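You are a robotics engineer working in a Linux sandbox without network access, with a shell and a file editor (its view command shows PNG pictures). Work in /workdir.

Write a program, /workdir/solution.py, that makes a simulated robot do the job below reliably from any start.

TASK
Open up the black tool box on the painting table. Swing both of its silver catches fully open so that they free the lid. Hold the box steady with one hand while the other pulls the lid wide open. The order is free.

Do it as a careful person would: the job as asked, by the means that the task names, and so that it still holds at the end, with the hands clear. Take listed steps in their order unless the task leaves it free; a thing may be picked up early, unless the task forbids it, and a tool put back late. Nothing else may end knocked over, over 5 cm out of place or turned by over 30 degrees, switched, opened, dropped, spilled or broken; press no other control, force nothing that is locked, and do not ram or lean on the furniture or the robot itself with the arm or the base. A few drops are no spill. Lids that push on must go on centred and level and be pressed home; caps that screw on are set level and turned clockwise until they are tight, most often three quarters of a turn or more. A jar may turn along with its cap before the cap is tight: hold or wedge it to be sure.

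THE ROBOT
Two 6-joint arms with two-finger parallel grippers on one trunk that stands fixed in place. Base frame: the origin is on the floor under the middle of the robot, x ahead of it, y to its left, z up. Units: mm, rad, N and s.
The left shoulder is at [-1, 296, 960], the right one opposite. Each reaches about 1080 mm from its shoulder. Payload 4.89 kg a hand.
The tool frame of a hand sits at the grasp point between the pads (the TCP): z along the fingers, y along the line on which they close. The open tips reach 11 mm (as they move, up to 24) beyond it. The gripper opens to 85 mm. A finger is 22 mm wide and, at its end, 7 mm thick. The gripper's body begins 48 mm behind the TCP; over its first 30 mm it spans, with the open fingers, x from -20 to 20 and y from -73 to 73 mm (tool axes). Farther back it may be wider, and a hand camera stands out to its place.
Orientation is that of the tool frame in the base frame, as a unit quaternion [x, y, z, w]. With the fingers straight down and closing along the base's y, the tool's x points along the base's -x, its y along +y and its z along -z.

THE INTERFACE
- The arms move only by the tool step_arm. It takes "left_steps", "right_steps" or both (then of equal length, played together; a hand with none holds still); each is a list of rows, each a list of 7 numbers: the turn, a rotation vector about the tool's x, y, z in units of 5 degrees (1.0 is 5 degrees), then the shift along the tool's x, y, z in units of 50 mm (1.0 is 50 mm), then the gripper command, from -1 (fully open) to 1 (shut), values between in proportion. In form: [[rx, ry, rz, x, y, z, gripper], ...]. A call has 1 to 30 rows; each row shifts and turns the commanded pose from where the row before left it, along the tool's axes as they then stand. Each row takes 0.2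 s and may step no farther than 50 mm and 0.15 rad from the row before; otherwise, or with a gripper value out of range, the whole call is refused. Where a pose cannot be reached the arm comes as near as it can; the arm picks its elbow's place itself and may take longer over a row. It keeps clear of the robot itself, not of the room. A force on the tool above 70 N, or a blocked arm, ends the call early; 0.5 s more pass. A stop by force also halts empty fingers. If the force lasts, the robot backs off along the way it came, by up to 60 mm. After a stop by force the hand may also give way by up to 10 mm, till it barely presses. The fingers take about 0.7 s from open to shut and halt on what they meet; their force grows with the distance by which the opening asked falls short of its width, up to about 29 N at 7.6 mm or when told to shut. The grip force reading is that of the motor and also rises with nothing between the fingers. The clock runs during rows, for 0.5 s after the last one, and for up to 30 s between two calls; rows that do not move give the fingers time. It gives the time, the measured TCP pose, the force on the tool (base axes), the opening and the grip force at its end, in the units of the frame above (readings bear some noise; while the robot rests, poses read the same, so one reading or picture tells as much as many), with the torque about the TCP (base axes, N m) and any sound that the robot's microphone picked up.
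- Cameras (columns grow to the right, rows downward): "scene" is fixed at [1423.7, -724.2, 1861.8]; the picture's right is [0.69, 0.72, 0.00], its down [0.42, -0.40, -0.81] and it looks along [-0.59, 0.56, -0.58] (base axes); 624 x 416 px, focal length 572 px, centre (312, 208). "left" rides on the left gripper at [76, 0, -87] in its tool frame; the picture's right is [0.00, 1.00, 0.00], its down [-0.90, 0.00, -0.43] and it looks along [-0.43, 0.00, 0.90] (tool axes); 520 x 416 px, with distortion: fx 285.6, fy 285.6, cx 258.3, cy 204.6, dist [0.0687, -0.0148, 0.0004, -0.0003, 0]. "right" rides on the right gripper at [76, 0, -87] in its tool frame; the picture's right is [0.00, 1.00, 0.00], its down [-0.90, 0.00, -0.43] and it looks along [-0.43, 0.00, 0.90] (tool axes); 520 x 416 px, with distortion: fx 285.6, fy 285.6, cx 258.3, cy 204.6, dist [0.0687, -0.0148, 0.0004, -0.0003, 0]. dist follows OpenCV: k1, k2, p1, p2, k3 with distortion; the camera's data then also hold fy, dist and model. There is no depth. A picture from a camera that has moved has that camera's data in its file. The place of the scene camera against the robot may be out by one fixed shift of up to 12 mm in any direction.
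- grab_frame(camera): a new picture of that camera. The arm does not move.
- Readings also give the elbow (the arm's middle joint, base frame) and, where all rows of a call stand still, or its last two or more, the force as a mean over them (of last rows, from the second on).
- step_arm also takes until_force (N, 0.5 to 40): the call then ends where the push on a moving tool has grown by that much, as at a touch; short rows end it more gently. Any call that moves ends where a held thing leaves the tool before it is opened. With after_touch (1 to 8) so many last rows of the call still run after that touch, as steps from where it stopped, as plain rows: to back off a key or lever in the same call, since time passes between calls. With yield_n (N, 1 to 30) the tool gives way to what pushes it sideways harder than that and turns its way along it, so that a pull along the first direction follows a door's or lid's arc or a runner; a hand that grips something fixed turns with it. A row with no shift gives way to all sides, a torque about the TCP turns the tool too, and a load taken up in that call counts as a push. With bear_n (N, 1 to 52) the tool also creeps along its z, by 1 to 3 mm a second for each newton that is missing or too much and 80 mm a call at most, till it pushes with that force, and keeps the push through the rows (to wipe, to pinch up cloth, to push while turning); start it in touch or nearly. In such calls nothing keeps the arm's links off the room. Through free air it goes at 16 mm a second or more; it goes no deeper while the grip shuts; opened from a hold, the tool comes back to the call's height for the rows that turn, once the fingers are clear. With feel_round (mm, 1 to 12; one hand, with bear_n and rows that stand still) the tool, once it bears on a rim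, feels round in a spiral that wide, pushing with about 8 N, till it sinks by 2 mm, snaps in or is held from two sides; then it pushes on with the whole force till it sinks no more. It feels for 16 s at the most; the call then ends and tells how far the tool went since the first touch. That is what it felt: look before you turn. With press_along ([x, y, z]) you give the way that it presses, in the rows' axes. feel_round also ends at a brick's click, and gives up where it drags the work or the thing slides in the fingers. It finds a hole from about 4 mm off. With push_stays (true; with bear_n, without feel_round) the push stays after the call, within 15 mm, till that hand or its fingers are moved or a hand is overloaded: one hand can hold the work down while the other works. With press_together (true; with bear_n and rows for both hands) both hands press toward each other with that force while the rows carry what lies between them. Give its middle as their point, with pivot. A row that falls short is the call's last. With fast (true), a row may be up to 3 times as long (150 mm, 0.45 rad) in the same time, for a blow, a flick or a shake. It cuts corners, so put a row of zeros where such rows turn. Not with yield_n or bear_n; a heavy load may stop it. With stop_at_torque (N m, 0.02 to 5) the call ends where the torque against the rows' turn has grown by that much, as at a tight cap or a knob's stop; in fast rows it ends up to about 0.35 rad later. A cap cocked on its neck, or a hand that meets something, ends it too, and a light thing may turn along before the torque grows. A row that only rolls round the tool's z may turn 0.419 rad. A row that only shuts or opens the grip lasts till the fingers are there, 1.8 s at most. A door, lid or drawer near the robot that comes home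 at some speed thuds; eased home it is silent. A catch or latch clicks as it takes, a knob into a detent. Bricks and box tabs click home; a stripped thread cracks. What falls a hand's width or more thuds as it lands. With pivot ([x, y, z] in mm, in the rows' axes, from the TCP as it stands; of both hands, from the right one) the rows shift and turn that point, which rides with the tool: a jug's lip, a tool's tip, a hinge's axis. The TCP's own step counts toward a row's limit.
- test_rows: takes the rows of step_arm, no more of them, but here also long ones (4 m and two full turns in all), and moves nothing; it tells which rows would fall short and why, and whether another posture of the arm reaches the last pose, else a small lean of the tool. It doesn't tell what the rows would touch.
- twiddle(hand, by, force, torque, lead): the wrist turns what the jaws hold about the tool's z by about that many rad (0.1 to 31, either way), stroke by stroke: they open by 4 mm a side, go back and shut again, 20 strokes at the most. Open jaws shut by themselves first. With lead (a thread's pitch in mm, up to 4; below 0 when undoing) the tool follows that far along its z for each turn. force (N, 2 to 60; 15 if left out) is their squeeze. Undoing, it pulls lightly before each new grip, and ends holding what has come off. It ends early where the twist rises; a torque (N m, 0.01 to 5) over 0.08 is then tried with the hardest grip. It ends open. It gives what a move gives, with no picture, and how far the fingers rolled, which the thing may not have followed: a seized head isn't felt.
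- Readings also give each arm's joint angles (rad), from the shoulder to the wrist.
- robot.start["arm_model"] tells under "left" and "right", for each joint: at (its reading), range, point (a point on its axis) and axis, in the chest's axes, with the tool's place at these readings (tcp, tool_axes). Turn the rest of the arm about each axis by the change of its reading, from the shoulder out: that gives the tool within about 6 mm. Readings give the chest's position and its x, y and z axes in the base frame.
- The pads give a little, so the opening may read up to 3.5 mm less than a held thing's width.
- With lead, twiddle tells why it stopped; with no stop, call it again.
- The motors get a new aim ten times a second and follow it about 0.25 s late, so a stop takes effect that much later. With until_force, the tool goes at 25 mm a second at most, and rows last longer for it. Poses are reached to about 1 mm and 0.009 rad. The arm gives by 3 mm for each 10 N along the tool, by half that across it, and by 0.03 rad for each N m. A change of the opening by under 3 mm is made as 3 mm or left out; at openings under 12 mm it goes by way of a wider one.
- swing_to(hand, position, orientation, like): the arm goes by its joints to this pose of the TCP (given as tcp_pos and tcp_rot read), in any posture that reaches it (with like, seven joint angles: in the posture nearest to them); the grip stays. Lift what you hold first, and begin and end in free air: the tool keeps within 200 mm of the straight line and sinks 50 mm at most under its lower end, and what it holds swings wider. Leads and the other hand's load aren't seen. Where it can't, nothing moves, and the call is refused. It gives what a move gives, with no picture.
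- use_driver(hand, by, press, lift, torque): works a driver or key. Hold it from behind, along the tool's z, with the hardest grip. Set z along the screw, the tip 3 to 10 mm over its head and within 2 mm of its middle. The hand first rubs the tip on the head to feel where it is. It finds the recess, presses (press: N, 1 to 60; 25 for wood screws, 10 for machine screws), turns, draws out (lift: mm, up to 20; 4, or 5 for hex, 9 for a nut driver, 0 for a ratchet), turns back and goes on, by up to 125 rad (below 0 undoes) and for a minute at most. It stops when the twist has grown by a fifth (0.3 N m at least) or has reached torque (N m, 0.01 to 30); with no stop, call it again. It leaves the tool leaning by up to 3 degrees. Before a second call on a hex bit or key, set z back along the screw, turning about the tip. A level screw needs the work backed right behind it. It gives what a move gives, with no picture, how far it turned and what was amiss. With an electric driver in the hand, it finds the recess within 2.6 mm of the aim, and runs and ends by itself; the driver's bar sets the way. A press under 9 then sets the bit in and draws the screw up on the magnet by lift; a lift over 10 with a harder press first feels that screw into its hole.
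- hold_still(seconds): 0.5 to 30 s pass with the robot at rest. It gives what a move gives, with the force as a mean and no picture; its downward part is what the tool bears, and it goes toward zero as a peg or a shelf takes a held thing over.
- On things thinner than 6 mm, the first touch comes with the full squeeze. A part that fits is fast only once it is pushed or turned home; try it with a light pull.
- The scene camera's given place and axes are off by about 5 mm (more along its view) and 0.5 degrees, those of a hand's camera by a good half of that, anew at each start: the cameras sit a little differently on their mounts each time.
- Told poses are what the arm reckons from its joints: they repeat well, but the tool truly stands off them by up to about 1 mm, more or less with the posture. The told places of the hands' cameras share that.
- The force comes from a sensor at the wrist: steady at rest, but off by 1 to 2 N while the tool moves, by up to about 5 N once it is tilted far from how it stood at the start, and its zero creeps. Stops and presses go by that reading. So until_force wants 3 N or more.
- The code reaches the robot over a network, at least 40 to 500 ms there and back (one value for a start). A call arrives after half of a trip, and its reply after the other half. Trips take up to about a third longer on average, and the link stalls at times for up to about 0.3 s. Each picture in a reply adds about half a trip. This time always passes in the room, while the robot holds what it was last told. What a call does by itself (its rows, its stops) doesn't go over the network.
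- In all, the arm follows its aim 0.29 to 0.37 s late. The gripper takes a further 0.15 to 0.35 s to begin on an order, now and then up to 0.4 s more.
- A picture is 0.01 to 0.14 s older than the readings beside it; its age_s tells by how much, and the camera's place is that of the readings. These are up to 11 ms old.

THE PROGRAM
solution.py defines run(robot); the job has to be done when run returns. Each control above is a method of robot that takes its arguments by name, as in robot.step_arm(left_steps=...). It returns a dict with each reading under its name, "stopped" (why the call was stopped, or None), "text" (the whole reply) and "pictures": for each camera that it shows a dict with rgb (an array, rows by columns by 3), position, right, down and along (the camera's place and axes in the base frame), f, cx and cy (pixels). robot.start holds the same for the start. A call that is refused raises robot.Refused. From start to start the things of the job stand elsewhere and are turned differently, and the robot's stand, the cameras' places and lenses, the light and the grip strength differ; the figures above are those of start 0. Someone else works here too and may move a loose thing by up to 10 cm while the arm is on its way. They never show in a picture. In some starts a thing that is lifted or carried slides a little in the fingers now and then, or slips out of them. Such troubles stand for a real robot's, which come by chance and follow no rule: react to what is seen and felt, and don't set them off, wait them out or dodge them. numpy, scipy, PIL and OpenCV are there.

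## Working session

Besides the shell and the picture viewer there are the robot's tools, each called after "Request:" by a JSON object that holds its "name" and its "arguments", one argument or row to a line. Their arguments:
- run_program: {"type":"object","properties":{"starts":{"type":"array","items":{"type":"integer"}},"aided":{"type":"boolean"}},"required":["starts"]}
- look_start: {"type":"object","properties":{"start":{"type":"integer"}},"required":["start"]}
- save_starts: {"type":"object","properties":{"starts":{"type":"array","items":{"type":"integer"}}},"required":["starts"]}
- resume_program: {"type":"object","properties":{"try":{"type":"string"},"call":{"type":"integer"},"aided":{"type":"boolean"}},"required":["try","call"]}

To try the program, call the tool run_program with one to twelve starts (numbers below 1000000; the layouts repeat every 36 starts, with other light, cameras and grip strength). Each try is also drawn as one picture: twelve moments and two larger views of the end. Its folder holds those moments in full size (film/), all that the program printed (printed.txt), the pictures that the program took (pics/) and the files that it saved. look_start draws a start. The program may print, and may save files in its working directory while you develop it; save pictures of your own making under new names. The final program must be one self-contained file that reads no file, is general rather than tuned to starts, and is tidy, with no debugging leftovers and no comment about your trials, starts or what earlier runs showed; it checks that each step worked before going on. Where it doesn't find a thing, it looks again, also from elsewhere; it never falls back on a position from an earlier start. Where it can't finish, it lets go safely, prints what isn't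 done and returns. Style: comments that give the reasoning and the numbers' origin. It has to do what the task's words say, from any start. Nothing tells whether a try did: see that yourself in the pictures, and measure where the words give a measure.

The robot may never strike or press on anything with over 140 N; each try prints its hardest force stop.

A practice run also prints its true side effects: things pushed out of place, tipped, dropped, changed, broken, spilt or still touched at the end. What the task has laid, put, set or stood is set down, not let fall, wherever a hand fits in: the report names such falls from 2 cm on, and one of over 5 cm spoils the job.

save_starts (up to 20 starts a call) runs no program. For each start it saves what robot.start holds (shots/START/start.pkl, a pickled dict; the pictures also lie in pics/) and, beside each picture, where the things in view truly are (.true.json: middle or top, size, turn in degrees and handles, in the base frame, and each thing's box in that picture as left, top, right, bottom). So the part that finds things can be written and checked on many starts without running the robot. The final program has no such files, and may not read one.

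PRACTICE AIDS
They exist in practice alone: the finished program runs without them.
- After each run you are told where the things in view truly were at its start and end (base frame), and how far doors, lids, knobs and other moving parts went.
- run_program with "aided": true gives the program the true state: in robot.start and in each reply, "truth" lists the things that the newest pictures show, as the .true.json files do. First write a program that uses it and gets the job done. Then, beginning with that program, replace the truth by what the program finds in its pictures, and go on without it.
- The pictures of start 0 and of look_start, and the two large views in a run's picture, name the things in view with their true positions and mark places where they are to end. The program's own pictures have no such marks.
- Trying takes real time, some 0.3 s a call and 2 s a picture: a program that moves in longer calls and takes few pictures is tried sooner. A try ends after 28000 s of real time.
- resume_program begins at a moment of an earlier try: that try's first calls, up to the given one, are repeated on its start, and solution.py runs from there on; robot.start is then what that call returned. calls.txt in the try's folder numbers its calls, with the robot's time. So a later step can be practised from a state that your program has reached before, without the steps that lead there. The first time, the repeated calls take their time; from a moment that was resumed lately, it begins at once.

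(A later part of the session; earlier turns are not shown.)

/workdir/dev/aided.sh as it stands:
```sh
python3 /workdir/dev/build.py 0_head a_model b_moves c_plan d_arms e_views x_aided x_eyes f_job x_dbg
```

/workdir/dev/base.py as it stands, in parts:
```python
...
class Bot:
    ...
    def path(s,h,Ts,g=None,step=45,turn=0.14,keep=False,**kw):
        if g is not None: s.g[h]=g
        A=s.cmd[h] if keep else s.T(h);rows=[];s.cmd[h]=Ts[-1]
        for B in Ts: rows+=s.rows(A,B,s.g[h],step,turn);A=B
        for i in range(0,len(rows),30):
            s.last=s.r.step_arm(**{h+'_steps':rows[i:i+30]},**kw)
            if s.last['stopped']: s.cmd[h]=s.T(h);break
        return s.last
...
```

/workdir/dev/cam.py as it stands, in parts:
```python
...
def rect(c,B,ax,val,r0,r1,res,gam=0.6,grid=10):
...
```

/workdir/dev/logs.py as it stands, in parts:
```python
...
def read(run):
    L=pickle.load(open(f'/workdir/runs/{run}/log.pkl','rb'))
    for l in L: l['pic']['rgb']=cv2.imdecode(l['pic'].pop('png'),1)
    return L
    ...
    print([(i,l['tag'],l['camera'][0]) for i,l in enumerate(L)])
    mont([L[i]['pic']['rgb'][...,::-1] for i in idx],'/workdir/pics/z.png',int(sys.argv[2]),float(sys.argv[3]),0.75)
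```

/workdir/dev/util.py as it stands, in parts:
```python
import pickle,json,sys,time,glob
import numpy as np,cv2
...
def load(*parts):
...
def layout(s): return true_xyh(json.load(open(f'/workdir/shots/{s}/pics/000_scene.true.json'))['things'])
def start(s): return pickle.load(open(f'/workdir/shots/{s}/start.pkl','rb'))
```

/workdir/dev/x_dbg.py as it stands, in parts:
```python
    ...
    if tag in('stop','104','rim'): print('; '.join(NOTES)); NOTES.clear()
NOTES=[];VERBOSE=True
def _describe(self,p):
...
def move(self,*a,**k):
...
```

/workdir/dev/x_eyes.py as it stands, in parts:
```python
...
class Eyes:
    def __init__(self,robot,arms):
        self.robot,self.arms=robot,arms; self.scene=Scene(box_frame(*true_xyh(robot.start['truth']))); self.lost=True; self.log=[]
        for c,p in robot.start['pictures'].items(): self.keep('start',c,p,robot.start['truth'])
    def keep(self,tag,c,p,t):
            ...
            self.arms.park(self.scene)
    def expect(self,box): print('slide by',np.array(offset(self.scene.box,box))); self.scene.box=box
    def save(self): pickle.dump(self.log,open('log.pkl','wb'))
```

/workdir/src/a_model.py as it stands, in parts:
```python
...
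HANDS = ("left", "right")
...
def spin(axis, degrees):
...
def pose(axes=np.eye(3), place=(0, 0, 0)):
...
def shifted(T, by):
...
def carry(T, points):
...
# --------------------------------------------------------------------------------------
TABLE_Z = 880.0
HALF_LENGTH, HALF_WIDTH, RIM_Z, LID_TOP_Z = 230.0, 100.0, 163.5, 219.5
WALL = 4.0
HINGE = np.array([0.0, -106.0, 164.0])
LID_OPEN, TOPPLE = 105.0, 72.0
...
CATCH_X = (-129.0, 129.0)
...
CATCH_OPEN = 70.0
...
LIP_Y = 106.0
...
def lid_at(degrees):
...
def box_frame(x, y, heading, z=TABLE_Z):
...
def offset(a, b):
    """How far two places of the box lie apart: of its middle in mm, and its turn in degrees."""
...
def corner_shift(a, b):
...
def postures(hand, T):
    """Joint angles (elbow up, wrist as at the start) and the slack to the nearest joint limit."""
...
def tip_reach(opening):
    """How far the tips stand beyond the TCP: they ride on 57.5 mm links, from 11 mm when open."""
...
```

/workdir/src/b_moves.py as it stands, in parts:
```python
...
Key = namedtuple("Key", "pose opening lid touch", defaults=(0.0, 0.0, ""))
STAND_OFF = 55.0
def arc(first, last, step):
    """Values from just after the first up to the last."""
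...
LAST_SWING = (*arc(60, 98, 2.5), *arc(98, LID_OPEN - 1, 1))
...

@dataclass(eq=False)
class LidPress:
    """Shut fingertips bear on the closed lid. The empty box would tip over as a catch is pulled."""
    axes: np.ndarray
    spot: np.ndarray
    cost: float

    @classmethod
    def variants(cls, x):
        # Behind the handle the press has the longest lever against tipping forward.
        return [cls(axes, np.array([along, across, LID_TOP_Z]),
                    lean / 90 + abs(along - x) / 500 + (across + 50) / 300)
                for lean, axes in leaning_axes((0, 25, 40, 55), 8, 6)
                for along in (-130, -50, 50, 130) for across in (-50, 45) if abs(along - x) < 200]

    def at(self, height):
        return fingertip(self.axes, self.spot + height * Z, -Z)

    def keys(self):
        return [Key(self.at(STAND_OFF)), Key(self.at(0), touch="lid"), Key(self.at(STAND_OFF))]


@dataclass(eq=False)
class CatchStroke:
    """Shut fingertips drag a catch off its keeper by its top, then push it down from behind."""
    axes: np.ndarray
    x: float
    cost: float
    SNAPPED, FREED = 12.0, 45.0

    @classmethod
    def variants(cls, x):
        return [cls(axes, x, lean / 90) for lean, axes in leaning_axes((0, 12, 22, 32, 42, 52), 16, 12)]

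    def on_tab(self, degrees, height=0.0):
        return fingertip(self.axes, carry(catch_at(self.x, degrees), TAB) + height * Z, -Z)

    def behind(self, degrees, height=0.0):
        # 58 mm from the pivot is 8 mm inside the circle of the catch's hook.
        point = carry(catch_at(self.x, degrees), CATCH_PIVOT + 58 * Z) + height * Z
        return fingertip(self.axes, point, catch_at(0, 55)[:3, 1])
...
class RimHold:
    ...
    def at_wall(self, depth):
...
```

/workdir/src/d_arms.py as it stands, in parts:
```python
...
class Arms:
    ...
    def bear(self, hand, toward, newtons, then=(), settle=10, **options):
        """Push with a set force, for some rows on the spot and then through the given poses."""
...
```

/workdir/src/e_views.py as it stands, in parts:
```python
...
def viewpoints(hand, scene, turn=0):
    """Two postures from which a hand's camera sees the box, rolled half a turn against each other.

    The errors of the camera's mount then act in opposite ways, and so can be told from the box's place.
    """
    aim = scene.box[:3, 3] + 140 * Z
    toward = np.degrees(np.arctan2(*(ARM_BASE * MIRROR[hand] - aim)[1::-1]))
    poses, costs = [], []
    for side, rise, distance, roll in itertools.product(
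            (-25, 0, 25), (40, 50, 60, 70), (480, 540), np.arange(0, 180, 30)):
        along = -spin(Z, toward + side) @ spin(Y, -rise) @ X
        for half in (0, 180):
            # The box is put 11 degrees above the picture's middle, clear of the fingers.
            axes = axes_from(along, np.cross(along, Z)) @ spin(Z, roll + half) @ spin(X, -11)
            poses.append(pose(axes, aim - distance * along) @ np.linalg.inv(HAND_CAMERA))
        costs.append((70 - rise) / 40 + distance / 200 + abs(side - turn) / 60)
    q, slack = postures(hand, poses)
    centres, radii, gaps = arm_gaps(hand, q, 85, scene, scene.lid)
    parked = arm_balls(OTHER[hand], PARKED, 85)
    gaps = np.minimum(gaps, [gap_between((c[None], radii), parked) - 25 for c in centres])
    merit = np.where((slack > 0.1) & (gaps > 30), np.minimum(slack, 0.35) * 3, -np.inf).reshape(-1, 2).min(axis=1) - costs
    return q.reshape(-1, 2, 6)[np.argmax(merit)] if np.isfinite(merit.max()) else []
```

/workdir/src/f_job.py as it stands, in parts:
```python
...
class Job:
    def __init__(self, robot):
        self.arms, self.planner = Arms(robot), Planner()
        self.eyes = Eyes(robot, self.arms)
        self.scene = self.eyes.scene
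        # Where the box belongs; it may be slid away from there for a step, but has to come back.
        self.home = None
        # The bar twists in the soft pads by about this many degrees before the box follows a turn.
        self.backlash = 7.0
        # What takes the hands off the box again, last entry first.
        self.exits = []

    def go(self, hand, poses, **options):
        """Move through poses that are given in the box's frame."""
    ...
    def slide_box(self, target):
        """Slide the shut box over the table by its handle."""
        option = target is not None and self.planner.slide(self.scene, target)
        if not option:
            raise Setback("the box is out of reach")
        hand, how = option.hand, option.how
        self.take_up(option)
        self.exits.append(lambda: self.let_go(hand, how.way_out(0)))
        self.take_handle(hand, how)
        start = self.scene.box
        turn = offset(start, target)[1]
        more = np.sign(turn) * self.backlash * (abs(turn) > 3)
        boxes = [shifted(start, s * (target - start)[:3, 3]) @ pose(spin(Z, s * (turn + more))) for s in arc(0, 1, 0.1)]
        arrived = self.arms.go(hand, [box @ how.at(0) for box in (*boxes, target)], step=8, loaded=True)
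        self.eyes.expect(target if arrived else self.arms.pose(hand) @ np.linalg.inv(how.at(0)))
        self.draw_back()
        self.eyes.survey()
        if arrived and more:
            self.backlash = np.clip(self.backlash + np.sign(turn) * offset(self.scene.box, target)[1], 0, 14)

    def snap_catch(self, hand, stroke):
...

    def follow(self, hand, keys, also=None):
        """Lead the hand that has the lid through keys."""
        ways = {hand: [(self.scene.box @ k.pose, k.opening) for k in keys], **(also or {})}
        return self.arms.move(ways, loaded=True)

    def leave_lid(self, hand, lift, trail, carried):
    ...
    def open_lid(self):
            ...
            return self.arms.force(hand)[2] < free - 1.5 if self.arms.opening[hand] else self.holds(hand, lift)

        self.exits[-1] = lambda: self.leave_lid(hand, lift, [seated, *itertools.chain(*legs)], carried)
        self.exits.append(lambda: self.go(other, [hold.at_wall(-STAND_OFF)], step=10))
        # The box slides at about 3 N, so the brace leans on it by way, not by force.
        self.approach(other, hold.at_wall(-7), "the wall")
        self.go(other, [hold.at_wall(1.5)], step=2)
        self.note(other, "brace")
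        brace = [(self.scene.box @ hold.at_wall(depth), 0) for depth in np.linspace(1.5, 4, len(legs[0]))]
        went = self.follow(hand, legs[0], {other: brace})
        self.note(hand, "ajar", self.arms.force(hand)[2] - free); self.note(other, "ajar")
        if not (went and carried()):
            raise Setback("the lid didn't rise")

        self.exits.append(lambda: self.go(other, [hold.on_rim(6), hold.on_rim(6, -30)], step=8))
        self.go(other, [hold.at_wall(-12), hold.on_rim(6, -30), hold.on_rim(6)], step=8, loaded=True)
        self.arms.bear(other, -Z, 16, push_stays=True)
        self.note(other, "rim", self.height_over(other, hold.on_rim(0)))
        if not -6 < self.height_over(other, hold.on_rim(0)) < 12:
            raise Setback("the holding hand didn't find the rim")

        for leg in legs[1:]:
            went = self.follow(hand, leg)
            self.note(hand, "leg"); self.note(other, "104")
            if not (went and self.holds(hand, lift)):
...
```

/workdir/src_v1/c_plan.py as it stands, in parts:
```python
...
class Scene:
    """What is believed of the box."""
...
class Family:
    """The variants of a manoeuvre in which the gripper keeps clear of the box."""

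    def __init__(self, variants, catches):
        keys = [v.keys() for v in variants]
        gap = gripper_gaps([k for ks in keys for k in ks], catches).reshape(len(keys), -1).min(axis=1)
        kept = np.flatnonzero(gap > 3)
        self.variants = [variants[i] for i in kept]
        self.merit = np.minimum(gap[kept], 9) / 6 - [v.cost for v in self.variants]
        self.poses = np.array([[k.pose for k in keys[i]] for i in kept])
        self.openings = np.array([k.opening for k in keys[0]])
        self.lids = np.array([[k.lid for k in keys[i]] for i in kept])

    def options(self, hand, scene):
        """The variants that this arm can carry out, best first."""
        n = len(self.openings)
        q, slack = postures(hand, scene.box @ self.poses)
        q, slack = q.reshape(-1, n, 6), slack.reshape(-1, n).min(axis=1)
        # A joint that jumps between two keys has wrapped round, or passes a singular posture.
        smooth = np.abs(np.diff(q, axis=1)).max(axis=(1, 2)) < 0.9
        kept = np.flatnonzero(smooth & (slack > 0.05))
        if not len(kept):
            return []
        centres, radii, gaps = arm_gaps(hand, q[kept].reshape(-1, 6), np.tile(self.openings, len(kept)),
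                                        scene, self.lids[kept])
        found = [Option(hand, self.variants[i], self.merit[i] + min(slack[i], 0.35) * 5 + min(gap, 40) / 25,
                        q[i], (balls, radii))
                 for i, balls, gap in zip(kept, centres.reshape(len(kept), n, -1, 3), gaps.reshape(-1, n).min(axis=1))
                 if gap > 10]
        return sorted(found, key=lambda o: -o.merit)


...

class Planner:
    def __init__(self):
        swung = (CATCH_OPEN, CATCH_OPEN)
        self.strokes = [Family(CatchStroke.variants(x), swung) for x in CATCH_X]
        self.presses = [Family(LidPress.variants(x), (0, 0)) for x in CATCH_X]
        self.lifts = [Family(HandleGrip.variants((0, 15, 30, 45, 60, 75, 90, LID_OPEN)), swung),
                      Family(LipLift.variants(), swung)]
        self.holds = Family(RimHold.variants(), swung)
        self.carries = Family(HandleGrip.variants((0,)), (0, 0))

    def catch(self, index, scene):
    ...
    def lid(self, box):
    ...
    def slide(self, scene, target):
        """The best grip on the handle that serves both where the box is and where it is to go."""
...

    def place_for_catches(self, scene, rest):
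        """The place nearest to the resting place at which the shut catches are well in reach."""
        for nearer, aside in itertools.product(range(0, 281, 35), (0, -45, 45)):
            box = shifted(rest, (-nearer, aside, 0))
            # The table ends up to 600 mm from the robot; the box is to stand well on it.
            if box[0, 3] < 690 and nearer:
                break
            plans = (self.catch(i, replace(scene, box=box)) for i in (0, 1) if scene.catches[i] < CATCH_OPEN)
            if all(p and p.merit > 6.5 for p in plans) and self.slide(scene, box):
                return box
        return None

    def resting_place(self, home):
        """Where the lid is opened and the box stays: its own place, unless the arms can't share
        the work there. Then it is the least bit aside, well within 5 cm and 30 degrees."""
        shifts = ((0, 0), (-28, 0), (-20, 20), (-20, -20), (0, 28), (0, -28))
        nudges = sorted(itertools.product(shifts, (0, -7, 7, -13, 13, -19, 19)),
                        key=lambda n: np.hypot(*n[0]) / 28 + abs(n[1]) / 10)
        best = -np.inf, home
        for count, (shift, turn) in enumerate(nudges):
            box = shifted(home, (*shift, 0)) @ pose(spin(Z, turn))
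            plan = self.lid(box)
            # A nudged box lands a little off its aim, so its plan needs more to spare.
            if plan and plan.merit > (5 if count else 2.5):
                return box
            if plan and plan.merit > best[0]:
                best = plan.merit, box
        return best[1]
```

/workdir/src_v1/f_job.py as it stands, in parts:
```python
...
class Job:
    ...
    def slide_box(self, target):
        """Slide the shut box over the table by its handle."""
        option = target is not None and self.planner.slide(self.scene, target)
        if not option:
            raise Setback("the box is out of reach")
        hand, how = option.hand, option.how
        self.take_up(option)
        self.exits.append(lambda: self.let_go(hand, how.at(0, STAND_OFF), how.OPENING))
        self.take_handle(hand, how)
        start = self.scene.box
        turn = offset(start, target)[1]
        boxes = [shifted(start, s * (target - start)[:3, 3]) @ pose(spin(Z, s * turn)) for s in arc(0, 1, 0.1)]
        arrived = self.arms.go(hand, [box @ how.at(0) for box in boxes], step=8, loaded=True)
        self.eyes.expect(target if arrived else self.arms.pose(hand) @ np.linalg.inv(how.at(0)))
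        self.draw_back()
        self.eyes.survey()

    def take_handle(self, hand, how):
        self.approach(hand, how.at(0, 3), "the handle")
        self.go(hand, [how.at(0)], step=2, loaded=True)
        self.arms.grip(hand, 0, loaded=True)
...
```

```bash
cd /workdir && python3 - <<'E'
p='src/b_moves.py'; s=open(p).read()
a=s.index('@dataclass(eq=False)\nclass LipLift')
s=s[:a]+'''@dataclass(eq=False)
class LipLift:
    """From the front, one fingertip lifts the lid by its lip and then goes under its edge.

    As the lid rises, its front wall leans over between the jaws. They pinch it before the lid's
    weight passes over the hinge.
    """
    along: float
    yaw: float
    dips: tuple
    roll: float
    cost: float
    PINCH_AT, PINCHED, HELD = 60.0, 11.0, (2.5, 25.0)
    SEATED, INSIDE, DEEP = 7.0, 16.0, 28.0

    @classmethod
    def variants(cls):
        dips = ((4, -8, 15), (12, -8, 15), (12, 0, 15), (18, 0, 15), (18, 0, 28))
        return [cls(along, yaw, dip, roll,
                    abs(yaw) / 60 + abs(along) / 100 + dip[0] / 60 + (dip[1] + 8) / 20 + (dip[2] - 15) / 50)
                for along, yaw, dip, roll in itertools.product((-18, 0, 18), range(-45, 46, 5), dips, (0, 180))]

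    def opening(self, degrees):
        # Wide enough for the wall where it passes the upper fingertip, with 10 mm to spare.
        return float(np.interp(degrees, (15, 30, 45, 55, self.PINCH_AT), (83, 70, 48, 34, 30)))

    def at(self, degrees, depth, opening, drop=0.0):
        """The lower pad lies under the edge of the lid, its tip so deep behind the lip."""
        # The wall stands a little lower than the lip. The tip passes that step only if it points
        # down by 15 degrees more than the lid does.
        dip = np.interp(degrees, (8, 25, self.PINCH_AT, LID_OPEN), (23, *self.dips))
        level, span = spin(X, dip), LIP_Y - HALF_WIDTH + WALL
        axes = level @ spin(Z, self.yaw) @ np.column_stack([X, Z, -Y])
        corner = (-11 * np.clip(self.yaw / 10, -1, 1), -opening / 2, tip_reach(opening))
        edge = carry(lid_at(degrees), (self.along, HALF_WIDTH - WALL, HINGE[2]))
        tip = edge + level @ (0, span - depth, span * min(np.sin(np.radians(degrees - dip)), 0) - drop)
        return pose(axes @ spin(Z, self.roll), tip - axes @ corner)

    def under(self, degrees, depth, drop=0.0):
        wide = self.opening(degrees)
        return Key(self.at(degrees, depth, wide, drop), wide, degrees, "body lid")

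    def legs(self, ajar):
        # From 4.5 degrees on, the gap over the rim has room for the finger.
        return [[self.under(a, np.interp(a, (4.5, 8), (self.SEATED, self.INSIDE))) for a in arc(0, ajar, 1)],
                [*(self.under(a, np.interp(a, (25, 45), (self.INSIDE, self.DEEP))) for a in arc(ajar, self.PINCH_AT, 2.5)),
                 *[Key(self.at(self.PINCH_AT, self.DEEP, self.PINCHED), 0, self.PINCH_AT)] * 5],
                [Key(self.at(a, self.DEEP, self.PINCHED), 0, a) for a in LAST_SWING]]

    def way_out(self, degrees):
        if degrees < TOPPLE:
            return self.under(degrees, -STAND_OFF, 6)._replace(touch="")
        return Key(self.at(degrees, -STAND_OFF, 40, 14), 40, degrees)

    def keys(self):
        return [self.way_out(0), self.under(0, 6, 6), self.under(8, self.INSIDE), self.under(25, self.INSIDE),
                self.under(45, self.DEEP), self.under(self.PINCH_AT, self.DEEP),
                *(Key(self.at(a, self.DEEP, self.PINCHED), self.PINCHED, a, "body lid")
                  for a in (self.PINCH_AT, 75, 90, LID_OPEN)),
                self.way_out(LID_OPEN)]
'''
open(p,'w').write(s)

p='src/c_plan.py'; s=open(p).read()
a=s.index('    def place_for_catches')
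s=s[:a]+'''    def place_for_catches(self, scene, rest):
        """The place nearest to the resting place at which the shut catches are well in reach."""
        shut = [i for i in (0, 1) if scene.catches[i] < CATCH_OPEN]
        for nearer, aside in itertools.product(range(0, 281, 35), (0, -45, 45)):
            box = shifted(rest, (-nearer, aside, 0))
            # The table ends up to 600 mm from the robot; the box is to stand well on it.
            if box[0, 3] < 690 and nearer:
                break
            plans = (self.catch(i, replace(scene, box=near)) for near in around(box) for i in shut)
            if all(p and p.merit > 5.5 for p in plans) and self.slide(scene, box):
                return box
        return None

    def resting_place(self, home):
        """Where the lid is opened and the box stays: its own place, unless the arms can't share
        the work there. Then it is the least bit aside, well within 5 cm and 30 degrees."""
        shifts = ((0, 0), (-28, 0), (-20, 20), (-20, -20), (0, 28), (0, -28))
        nudges = sorted(itertools.product(shifts, (0, -7, 7, -13, 13, -19, 19)),
                        key=lambda n: np.hypot(*n[0]) / 28 + abs(n[1]) / 10)
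        best = -np.inf, home
        for shift, turn in nudges:
            box = shifted(home, (*shift, 0)) @ pose(spin(Z, turn))
            plans = list(itertools.takewhile(bool, map(self.lid, around(box))))
            if len(plans) == 3:
                return box
            if plans and plans[0].merit + len(plans) > best[0]:
                best = plans[0].merit + len(plans), box
        return best[1]
'''
s=s.replace('''class Planner:
''','''def around(box):
    """A place, and those at which a box may well land when it is slid there."""
    return [box, *(shifted(box, 4 * X) @ pose(spin(Z, turn)) for turn in (-2, 2))]


class Planner:
''')
open(p,'w').write(s)

p='src/f_job.py'; s=open(p).read()
s=s.replace('''        # The bar twists in the soft pads by about this many degrees before the box follows a turn.
        self.backlash = 7.0
''','')
a=s.index('        more = np.sign'); b=s.index('        self.eyes.expect(')
s=s[:a]+'''        boxes = [shifted(start, s * (target - start)[:3, 3]) @ pose(spin(Z, s * turn)) for s in arc(0, 1, 0.1)]
        if abs(turn) > 2:
            # Turning the box on the spot takes 1 N m, which pries the jaws open. While it slides,
            # it turns easily. So it is walked to and fro, 2 degrees a stroke, and then once more.
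            shares = np.minimum(np.arange(1, 2 * int(abs(turn) / 4) + 5) * 2 / abs(turn), 1)
            boxes = [shifted(start, s * (target - start)[:3, 3] - 24 * (1 - i % 2) * X) @ pose(spin(Z, s * turn))
                     for i, s in enumerate(shares)]
        arrived = self.arms.go(hand, [box @ how.at(0) for box in boxes], step=8, loaded=True)
'''+s[b:]
s=s.replace('''        if arrived and more:
            self.backlash = np.clip(self.backlash + np.sign(turn) * offset(self.scene.box, target)[1], 0, 14)
''','')
s=s.replace('''    def follow(self, hand, keys, also=None):
        """Lead the hand that has the lid through keys."""
        ways = {hand: [(self.scene.box @ k.pose, k.opening) for k in keys], **(also or {})}
        return self.arms.move(ways, loaded=True)
''','''    def follow(self, hand, keys):
        """Lead the hand that has the lid through keys."""
        return self.arms.move({hand: [(self.scene.box @ k.pose, k.opening) for k in keys]}, loaded=True)
''')
s=s.replace('''        brace = [(self.scene.box @ hold.at_wall(depth), 0) for depth in np.linspace(1.5, 4, len(legs[0]))]
        went = self.follow(hand, legs[0], {other: brace})
''','''        boxes = [self.scene.box @ pose(place=way * hold.inward) for way in np.linspace(1.5, 4, len(legs[0]))]
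        went = self.arms.move({hand: [(box @ k.pose, k.opening) for box, k in zip(boxes, legs[0])],
                               other: [(box @ hold.at_wall(0), 0) for box in boxes]}, loaded=True)
        self.eyes.expect(boxes[-1])
''')
s=s.replace("self.arms.bear(other, -Z, 16, push_stays=True)","self.arms.bear(other, -Z, 20, push_stays=True)")
open(p,'w').write(s)
p='src/e_views.py'; s=open(p).read()
s=s.replace('(480, 540)','(540, 600)').replace('11 degrees','3 degrees').replace('spin(X, -11)','spin(X, -3)')
open(p,'w').write(s)
p='dev/x_eyes.py'; s=open(p).read()
s=s.replace("def expect(self,box): print('slide by',np.array(offset(self.scene.box,box))); self.scene.box=box","def expect(self,box):\n        if corner_shift(self.scene.box,box)>5: print('slide by',np.array(offset(self.scene.box,box)))\n        self.scene.box=box")
open(p,'w').write(s)
E
cat > dev/reach.py <<'E'
import sys; sys.path.insert(0,'/workdir/dev')
from util import *
load('0_head','a_model','b_moves','c_plan','d_arms','e_views')
P=Planner()
for s in map(int,sys.argv[1:]):
    t=time.time(); home=box_frame(*layout(s)); sc=Scene(home)
    c=[P.catch(i,sc) for i in (0,1)]; l=P.lid(home); rest=P.resting_place(home); lr=P.lid(rest)
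    x=''
    if not all(c):
        b=P.place_for_catches(sc,rest); x='NOPLACE' if b is None else f'slide {(b-home)[:2,3]}'
    f=lambda p: '-' if not p else f'{p.merit:.1f}'
    print(s,np.array(layout(s)),'catch',*map(f,c),'lid',f(l),'rest',(rest-home)[:2,3],round(offset(home,rest)[1]),f(lr),lr and (lr.worker.how if isinstance(lr.worker.how,LipLift) else 'H').__repr__()[:45],lr and lr.holder.how.spot[:2],x,[len(viewpoints(h,sc)) for h in HANDS],round(time.time()-t),flush=True)
E
export OMP_NUM_THREADS=1 OPENBLAS_NUM_THREADS=1; (python3 dev/reach.py $(seq 0 17) > /tmp/a.txt &  python3 dev/reach.py $(seq 18 35) > /tmp/b.txt; wait); cat /tmp/a.txt /tmp/b.txt
```

```text
0 [851.  -37.  -93.3] catch - - lid 3.6 rest [0. 0.] 0 3.6 'H' [-230.   35.] slide [-140.   45.] [2, 2] 1
1 [ 850.3 -175.1  -94.9] catch - - lid 4.0 rest [0. 0.] 0 4.0 'H' [-230.   -5.] slide [-140.    0.] [2, 2] 1
2 [796.  -20.9 -47.4] catch 9.2 - lid 6.4 rest [0. 0.] 0 6.4 'H' [-230.   72.] slide [-70.   0.] [2, 2] 2
3 [ 856.   189.9 -241.9] catch 8.7 9.1 lid 7.1 rest [0. 0.] 0 7.1 LipLift(along=0, yaw=-5, dips=(12, 0, 15), ro [-195.  100.]  [2, 2] 2
4 [764.  -32.    1.1] catch 9.4 9.0 lid 6.7 rest [0. 0.] 0 6.7 LipLift(along=0, yaw=20, dips=(12, -8, 15), r [-230.   72.]  [2, 2] 2
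5 [746.4 232.2 -19.5] catch 9.3 8.8 lid - rest [0. 0.] 7 6.2 'H' [-195.  100.]  [2, 2] 2
6 [ 758.4 -121.8  -80.3] catch 7.0 - lid 5.5 rest [0. 0.] 0 5.5 'H' [-230.   72.] slide [-35. -45.] [2, 2] 2
7 [882.9  -6.   57. ] catch 9.1 8.7 lid 6.0 rest [0. 0.] 0 6.0 LipLift(along=-18, yaw=25, dips=(12, 0, 15),  [195. 100.]  [2, 2] 1
8 [ 783.9 -132.    54.4] catch 9.4 9.0 lid 6.5 rest [0. 0.] 0 6.5 LipLift(along=-18, yaw=20, dips=(12, 0, 15),  [195. 100.]  [2, 2] 1
9 [ 853.9  263.7 -226.4] catch 8.8 9.3 lid 6.7 rest [0. 0.] 0 6.7 LipLift(along=18, yaw=-20, dips=(12, 0, 15),  [-195.  100.]  [2, 2] 1
10 [ 730.9   18.  -232.3] catch 9.2 9.4 lid 7.8 rest [0. 0.] 0 7.8 LipLift(along=0, yaw=0, dips=(4, -8, 15), rol [195. 100.]  [2, 2] 4
11 [ 836.1   80.4 -163.3] catch - 9.4 lid 6.6 rest [0. 0.] 0 6.6 'H' [195. 100.] slide [-35.   0.] [2, 2] 7
12 [717.3 236.  -88.3] catch 8.1 7.1 lid 6.8 rest [0. 0.] 0 6.8 'H' [-230.   35.]  [2, 2] 1
13 [817.2  18.2 -54.9] catch 9.1 - lid - rest [0. 0.] 13 5.7 'H' [-230.   72.] slide [-35.  45.] [2, 2] 2
14 [789.3  66.9 -86.4] catch - - lid 5.2 rest [0. 0.] 0 5.2 'H' [-230.   -5.] NOPLACE [2, 2] 1
15 [787.8 -31.7   1.3] catch 9.4 8.9 lid 6.8 rest [0. 0.] 0 6.8 LipLift(along=0, yaw=20, dips=(12, -8, 15), r [-230.   72.]  [2, 2] 2
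16 [773.8  46.8  46. ] catch 9.4 9.0 lid 7.6 rest [0. 0.] 0 7.6 LipLift(along=0, yaw=0, dips=(4, -8, 15), rol [-230.   72.]  [2, 2] 3
17 [785.2 -76.1 -12.6] catch 9.4 8.9 lid 6.6 rest [0. 0.] 0 6.6 'H' [-195.  100.]  [2, 2] 4
18 [ 777.  -112.9 -139.5] catch 7.7 9.3 lid - rest [0. 0.] -7 5.5 'H' [195. 100.]  [2, 2] 1
19 [ 889.3  165.6 -114.2] catch - - lid - rest [0. 0.] -7 5.5 'H' [230.  72.] NOPLACE [2, 2] 1
20 [752.3 -54.1 -68.6] catch 9.2 - lid - rest [0. 0.] -7 5.3 'H' [-230.   72.] NOPLACE [2, 2] 1
21 [ 767.8  102.7 -233.9] catch 9.0 9.4 lid 7.1 rest [0. 0.] 0 7.1 LipLift(along=0, yaw=0, dips=(4, -8, 15), rol [195. 100.]  [2, 2] 3
22 [768.  274.2  25.2] catch 9.3 8.7 lid 6.5 rest [0. 0.] 0 6.5 LipLift(along=0, yaw=30, dips=(12, 0, 15), ro [-230.   72.]  [2, 2] 1
23 [ 664.8 -236.    90. ] catch 9.1 9.3 lid 7.3 rest [0. 0.] 0 7.3 LipLift(along=0, yaw=-25, dips=(12, 0, 15), r [-230.   72.]  [2, 2] 3
24 [ 847.7  -42.3 -222.8] catch 8.7 9.3 lid 7.4 rest [0. 0.] 0 7.4 LipLift(along=18, yaw=-10, dips=(4, -8, 15),  [230.  72.]  [2, 2] 2
25 [ 774.8  337.6 -189.7] catch 8.1 9.3 lid 6.7 rest [0. 0.] 0 6.7 'H' [195. 100.]  [2, 2] 1
26 [ 843.9  -78.2 -172.4] catch 8.5 9.3 lid 6.5 rest [0. 0.] 0 6.5 'H' [195. 100.]  [2, 2] 9
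27 [ 843.    96.7 -175.6] catch 8.0 9.4 lid 6.3 rest [0. 0.] 0 6.3 'H' [230.  72.]  [2, 2] 3
28 [ 826.9 -168.  -264.5] catch 8.6 8.9 lid 7.5 rest [0. 0.] 0 7.5 LipLift(along=0, yaw=5, dips=(4, -8, 15), rol [195. 100.]  [2, 2] 3
29 [803.6 -66.   79.8] catch 9.1 9.0 lid 7.3 rest [0. 0.] 0 7.3 LipLift(along=0, yaw=10, dips=(12, 0, 15), ro [195. 100.]  [2, 2] 3
30 [ 792.3  -82.3 -155.4] catch 8.4 9.3 lid 6.9 rest [0. 0.] 0 6.9 'H' [195. 100.]  [2, 2] 2
31 [ 853.9 -167.   -53. ] catch 8.3 - lid 6.8 rest [0. 0.] 0 6.8 'H' [-230.   72.] NOPLACE [2, 2] 2
32 [ 815.1  158.5 -150.7] catch - 9.4 lid 6.6 rest [0. 0.] 0 6.6 'H' [230.  72.] slide [-70. -45.] [2, 2] 4
33 [ 805.5 -326.1   82.6] catch 8.3 9.0 lid 7.6 rest [0. 0.] 0 7.6 LipLift(along=0, yaw=10, dips=(4, -8, 15), ro [195. 100.]  [2, 2] 2
34 [ 753.9  202.6 -166.9] catch 8.8 9.4 lid 7.4 rest [0. 0.] 0 7.4 'H' [230.  72.]  [2, 2] 3
35 [746.9 191.   45.7] catch 9.3 9.0 lid 7.8 rest [0. 0.] 0 7.8 LipLift(along=0, yaw=5, dips=(4, -8, 15), rol [-230.   72.]  [2, 2] 2
```

```bash
cd /workdir && cat > dev/t.py <<'E'
import sys; sys.path.insert(0,'/workdir/dev')
from util import *
load('0_head','a_model','b_moves','c_plan','d_arms','e_views')
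P=Planner()
f=lambda p: ' - ' if not p else f'{p.merit:.1f}'
for s in (14,19,20,31,1):
    home=box_frame(*layout(s)); rest=P.resting_place(home); print(s,np.array(layout(s)))
    for nearer in range(0,281,35):
        if rest[0,3]-nearer<650: break
        row=[]
        for aside in (-90,-45,0,45,90):
            box=shifted(rest,(-nearer,aside,0))
            row.append(' '.join('/'.join(f(P.catch(i,Scene(b))) for b in around(box)[1:]) for i in (0,1))+('S' if P.slide(Scene(home),box) else 'x'))
        print(round(rest[0,3]-nearer),' | '.join(row))
E
OMP_NUM_THREADS=1 python3 dev/t.py
```

```text
14 [789.3  66.9 -86.4]
789  - / -   - / - S |  - / -   - / - S |  - / -   - / - S |  - / -   - / - S |  - / -   - / - S
754 5.9/7.2  - / - S | 6.2/7.4  - / - S | 6.1/7.3  - / - S | 6.7/7.3  - / - S | 6.8/7.5  - / - S
719 7.5/8.4 7.1/ - S | 7.6/8.4 7.0/ - S | 7.8/8.5 6.7/ - S | 7.9/8.4  - / - S | 8.1/8.5  - /6.4S
684 8.6/9.0 8.3/7.9S | 8.7/9.0 8.1/7.4S | 8.9/9.0 7.6/7.2S | 8.9/9.0 7.6/7.9S | 8.9/9.0 8.1/8.4S
19 [ 889.3  165.6 -114.2]
889  - / -  7.5/5.8S |  - / -  7.0/ - S |  - / -  6.8/ - S |  - / -   - / - S |  - / -   - / - S
854  - / -  8.5/8.0S |  - / -  8.2/7.6S |  - / -  7.9/6.9S |  - / -  7.7/6.8S |  - / -  7.7/ - S
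819  - / -  9.0/8.7S |  - / -  8.8/8.6S |  - / -  8.9/8.3S |  - / -  8.4/8.0S |  - / -  8.3/7.7S
784  - / -  9.2/9.1S |  - / -  9.3/9.2S |  - / -  9.3/9.1S |  - / -  9.2/8.8S |  - / -  9.1/8.3S
749  - / -  9.3/9.3S |  - / -  9.3/9.3S |  - / -  9.3/9.3S |  - / -  9.3/9.2S |  - / -  9.3/9.2S
714  - / -  9.3/9.3S |  - / -  9.3/9.3S |  - / -  9.3/9.3S |  - / -  9.3/9.3S |  - /6.7 9.3/9.3S
679 7.4/ -  9.4/9.4S | 6.5/7.0 9.4/9.3S | 7.2/7.5 9.3/9.3S | 7.7/7.9 9.3/9.3S | 7.9/8.0 9.3/9.3S
20 [752.3 -54.1 -68.6]
752 7.8/8.6  - / - S | 8.3/8.8  - / - S | 8.4/8.8  - / - S | 8.4/8.8  - / - S | 8.5/8.8  - / - S
717 8.7/9.0 7.0/6.7S | 9.0/9.0  - / - S | 9.0/9.1  - / - S | 9.0/9.0  - / - S | 9.0/9.0  - / - S
682 9.0/9.3 8.0/7.7S | 9.2/9.3 7.7/7.3S | 9.2/9.3 7.4/6.9S | 9.2/9.3 6.9/6.7S | 9.2/9.2 7.3/7.7S
31 [ 853.9 -167.   -53. ]
854 7.7/8.1  - / - S | 7.9/8.5  - / - S | 8.2/8.7  - / - S | 8.3/8.8  - / - S | 8.7/9.0  - / - S
819 8.4/9.1  - / - S | 8.8/9.2  - / - S | 9.1/9.3  - / - S | 9.1/9.3  - / - S | 9.1/9.1  - / - S
784 9.2/9.2  - / - S | 9.2/9.3  - / - S | 9.3/9.3  - / - S | 9.3/9.3  - / - S | 9.3/9.3  - / - S
749 9.3/9.3  - / - S | 9.3/9.3  - / - S | 9.3/9.4  - / - S | 9.3/9.3  - / - S | 9.3/9.3  - / - S
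714 9.3/9.3  - / - S | 9.3/9.4  - / - S | 9.3/9.4  - / - S | 9.3/9.3  - / - S | 9.3/9.4  - /6.8S
679 9.3/9.4 7.8/7.7S | 9.4/9.4 7.6/7.4S | 9.3/9.4 7.2/6.9S | 9.4/9.4 6.7/7.3S | 9.4/9.4 7.6/8.1S
1 [ 850.3 -175.1  -94.9]
850  - / -   - / - S |  - / -   - / - S |  - / -   - / - S |  - / -   - / - S |  - / -   - / - S
815  - / -   - / - S |  - / -   - / - S |  - / -   - / - S |  - / -   - / - S |  - / -   - / - S
780  - / -  6.4/ - S |  - / -  6.7/ - S |  - / -  6.7/ - S |  - / -  6.4/ - S |  - / -  6.7/ - S
745  - / -  7.8/7.3S |  - / -  8.0/7.5S |  - / -  7.9/7.4S |  - / -  8.0/7.3S |  - / -  7.8/7.1S
710 7.9/7.6 8.5/8.3S | 7.7/7.3 8.7/8.4S | 7.3/6.2 8.9/8.3S | 6.9/6.5 8.9/8.3S |  - /6.5 8.9/8.2S
675 8.8/8.8 9.0/9.0S | 8.7/8.5 9.0/8.9S | 8.6/8.6 9.0/9.0S | 8.6/8.3 9.0/9.0S | 8.1/7.7 9.1/9.0S
```

```bash
cd /workdir && cat > dev/t.py <<'E'
import sys; sys.path.insert(0,'/workdir/dev')
from util import *
from cam import *
ims=[]
for s in range(36):
    c=start(s)['pictures']['left' if s%2 else 'right']
    im=rect(c,np.eye(4),2,880,(440,700),(-130,130),1.0,0.9,20)
    cv2.putText(im,f'{s} x={layout(s)[0]:.0f}',(140,250),0,.5,(255,0,0),2); ims.append(im)
cv2.imwrite('pics/z.png',np.vstack([np.hstack(ims[i:i+6]) for i in range(0,36,6)]))
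E
python3 dev/t.py
```

```text
(no output)
```

View /workdir/pics/z.png

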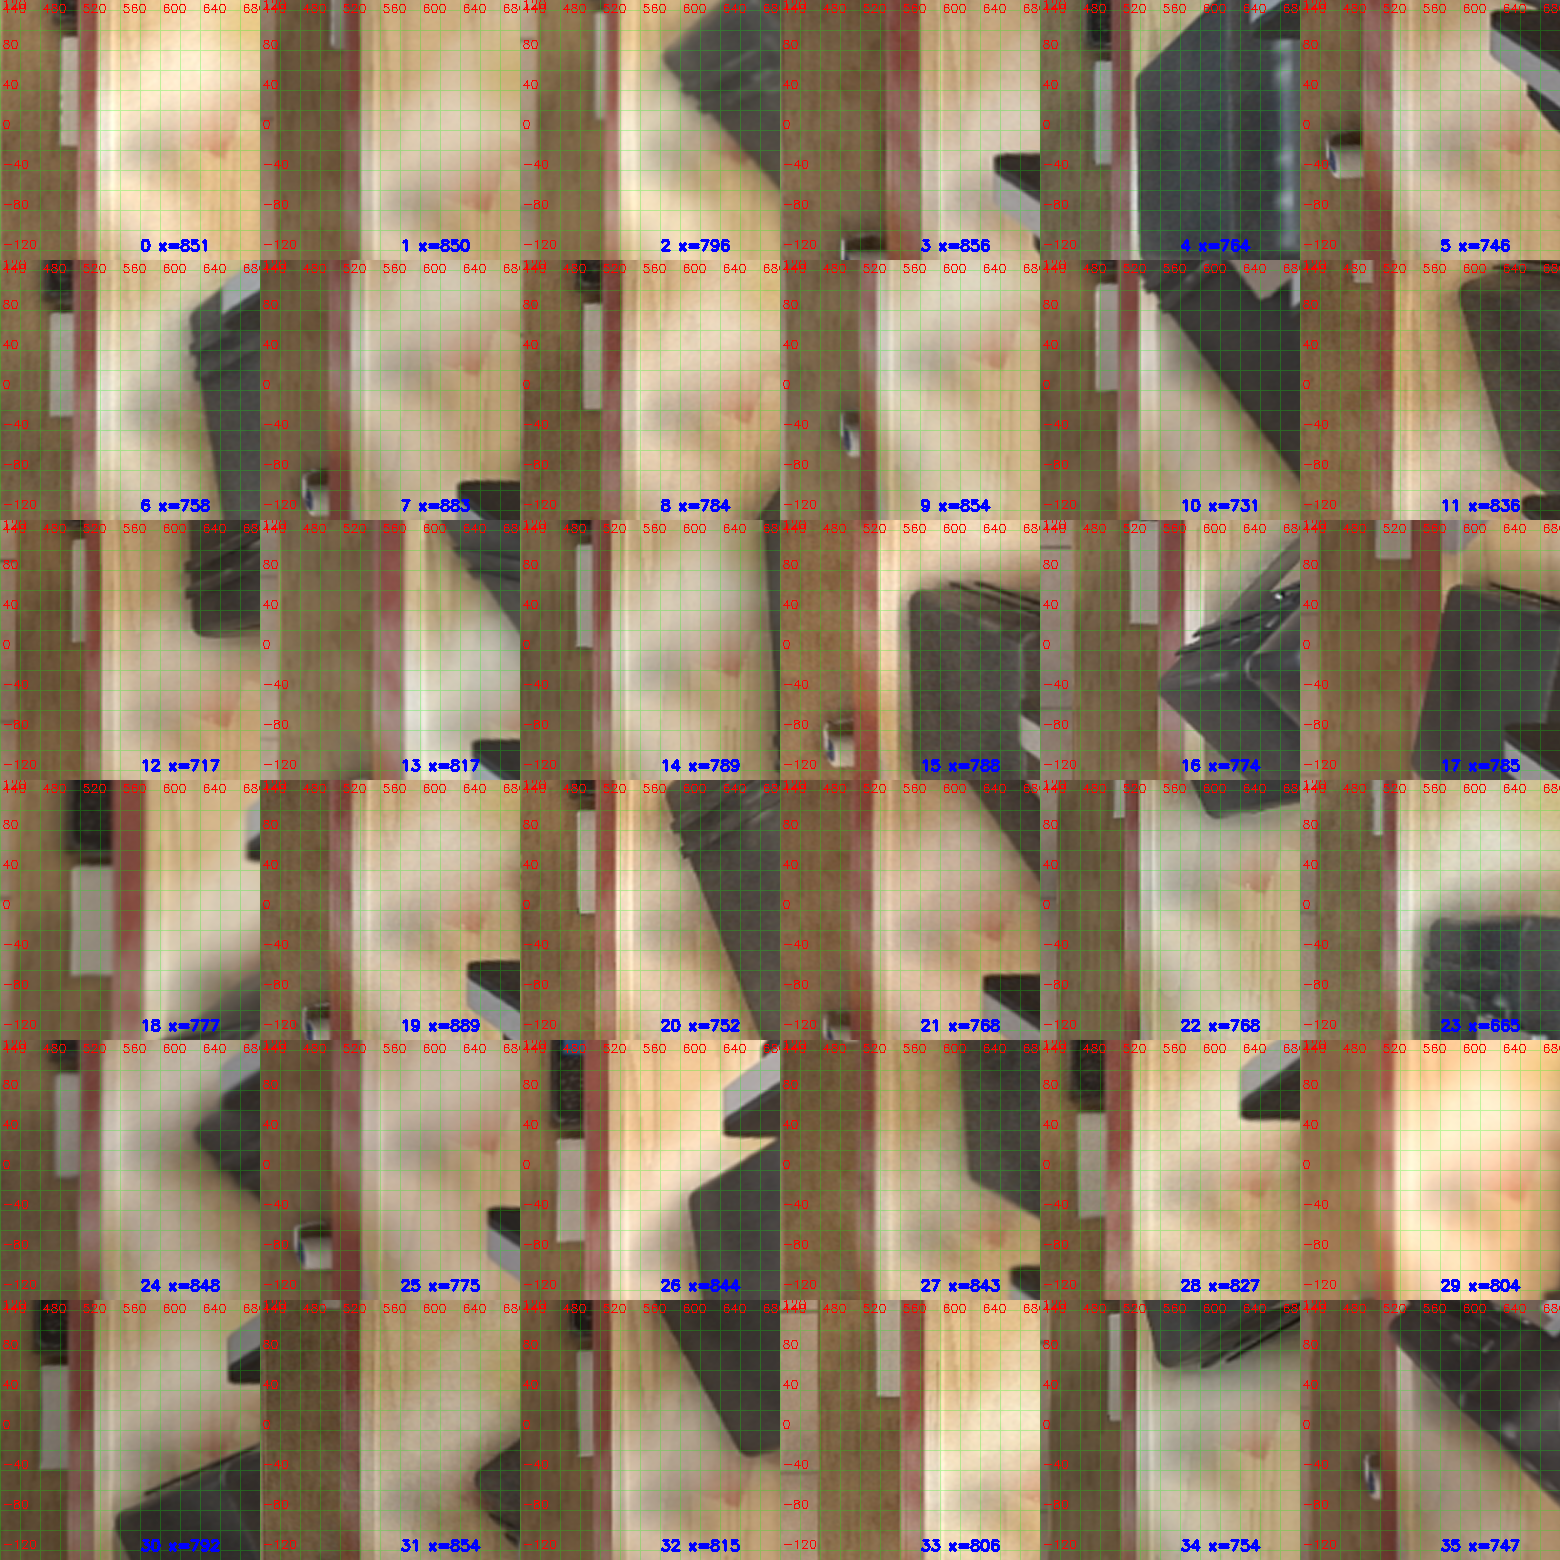

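```bash
cd /workdir && python3 - <<'E'
p='src/a_model.py'; s=open(p).read()
s=s.replace('TABLE_Z = 880.0\n','''TABLE_Z = 880.0
# The table's near edge lies 525 to 580 mm ahead of the robot, depending on how that is stood.
TABLE_EDGE = 580.0
''')
open(p,'w').write(s)
p='src/c_plan.py'; s=open(p).read()
s=s.replace('''    def __init__(self, variants, catches):
        keys =''','''    def __init__(self, variants, catches, nearest=0.0):
        self.nearest = nearest
        keys =''')
s=s.replace('''        q, slack = postures(hand, scene.box @ self.poses)
''','''        poses = scene.box @ self.poses
        q, slack = postures(hand, poses)
''')
s=s.replace("kept = np.flatnonzero(smooth & (slack > 0.05))","kept = np.flatnonzero(smooth & (slack > 0.05) & (poses[:, 1, 0, 3] > self.nearest))")
s=s.replace('''        self.presses = [Family(LidPress.variants(x), (0, 0)) for x in CATCH_X]
''','''        # A press beyond the table's edge would tip the box off it.
        self.presses = [Family(LidPress.variants(x), (0, 0), TABLE_EDGE + 20) for x in CATCH_X]
''')
s=s.replace('''        for nearer, aside in itertools.product(range(0, 281, 35), (0, -45, 45)):
            box = shifted(rest, (-nearer, aside, 0))
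            # The table ends up to 600 mm from the robot; the box is to stand well on it.
            if box[0, 3] < 690 and nearer:
                break
''','''        # The box's middle stays 85 mm within the table's edge.
        for x, aside in itertools.product(arc(rest[0, 3], TABLE_EDGE + 85, 22), (0, -40, 40)):
            box = shifted(rest, (x - rest[0, 3], aside, 0))
''')
open(p,'w').write(s)
E
export OMP_NUM_THREADS=1 OPENBLAS_NUM_THREADS=1; (python3 dev/reach.py 0 1 2 6 11 13 > /tmp/a.txt &  python3 dev/reach.py 14 19 20 31 32 23 12 > /tmp/b.txt; wait); cat /tmp/a.txt /tmp/b.txt; sed -i 's/VERBOSE=True/VERBOSE=True/' dev/x_dbg.py; sh dev/aided.sh
```

```text
0 [851.  -37.  -93.3] catch - - lid 3.6 rest [0. 0.] 0 3.6 'H' [-230.   35.] slide [-144.7    0. ] [2, 2] 1
1 [ 850.3 -175.1  -94.9] catch - - lid 4.0 rest [0. 0.] 0 4.0 'H' [-230.   -5.] slide [-144.2    0. ] [2, 2] 1
2 [796.  -20.9 -47.4] catch 9.2 - lid 6.4 rest [0. 0.] 0 6.4 'H' [-230.   72.] slide [-43.7  40. ] [2, 2] 2
6 [ 758.4 -121.8  -80.3] catch 7.0 - lid 5.5 rest [0. 0.] 0 5.5 'H' [-230.   72.] slide [-37.3 -40. ] [2, 2] 2
11 [ 836.1   80.4 -163.3] catch - 9.4 lid 6.6 rest [0. 0.] 0 6.6 'H' [195. 100.] slide [-21.4 -40. ] [2, 2] 7
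13 [817.2  18.2 -54.9] catch 9.1 - lid - rest [0. 0.] 13 5.7 'H' [-230.   72.] slide [-43.5   0. ] [2, 2] 2
14 [789.3  66.9 -86.4] catch - - lid 5.2 rest [0. 0.] 0 5.2 'H' [-230.   -5.] slide [-82.9 -40. ] [2, 2] 2
19 [ 889.3  165.6 -114.2] catch - - lid - rest [0. 0.] -7 5.5 'H' [230.  72.] slide [-203.9    0. ] [2, 2] 2
20 [752.3 -54.1 -68.6] catch 9.2 - lid - rest [0. 0.] -7 5.3 'H' [-230.   72.] slide [-65.5 -40. ] [2, 2] 3
31 [ 853.9 -167.   -53. ] catch 8.3 - lid 6.8 rest [0. 0.] 0 6.8 'H' [-230.   72.] slide [-167.9    0. ] [2, 2] 3
32 [ 815.1  158.5 -150.7] catch - 9.4 lid 6.6 rest [0. 0.] 0 6.6 'H' [230.  72.] slide [-64.3 -40. ] [2, 2] 4
23 [ 664.8 -236.    90. ] catch 9.1 9.3 lid 7.3 rest [0. 0.] 0 7.3 LipLift(along=0, yaw=-25, dips=(12, 0, 15), r [-230.   72.]  [2, 2] 3
12 [717.3 236.  -88.3] catch 8.1 7.1 lid 6.8 rest [0. 0.] 0 6.8 'H' [-230.   35.]  [2, 2] 1
```

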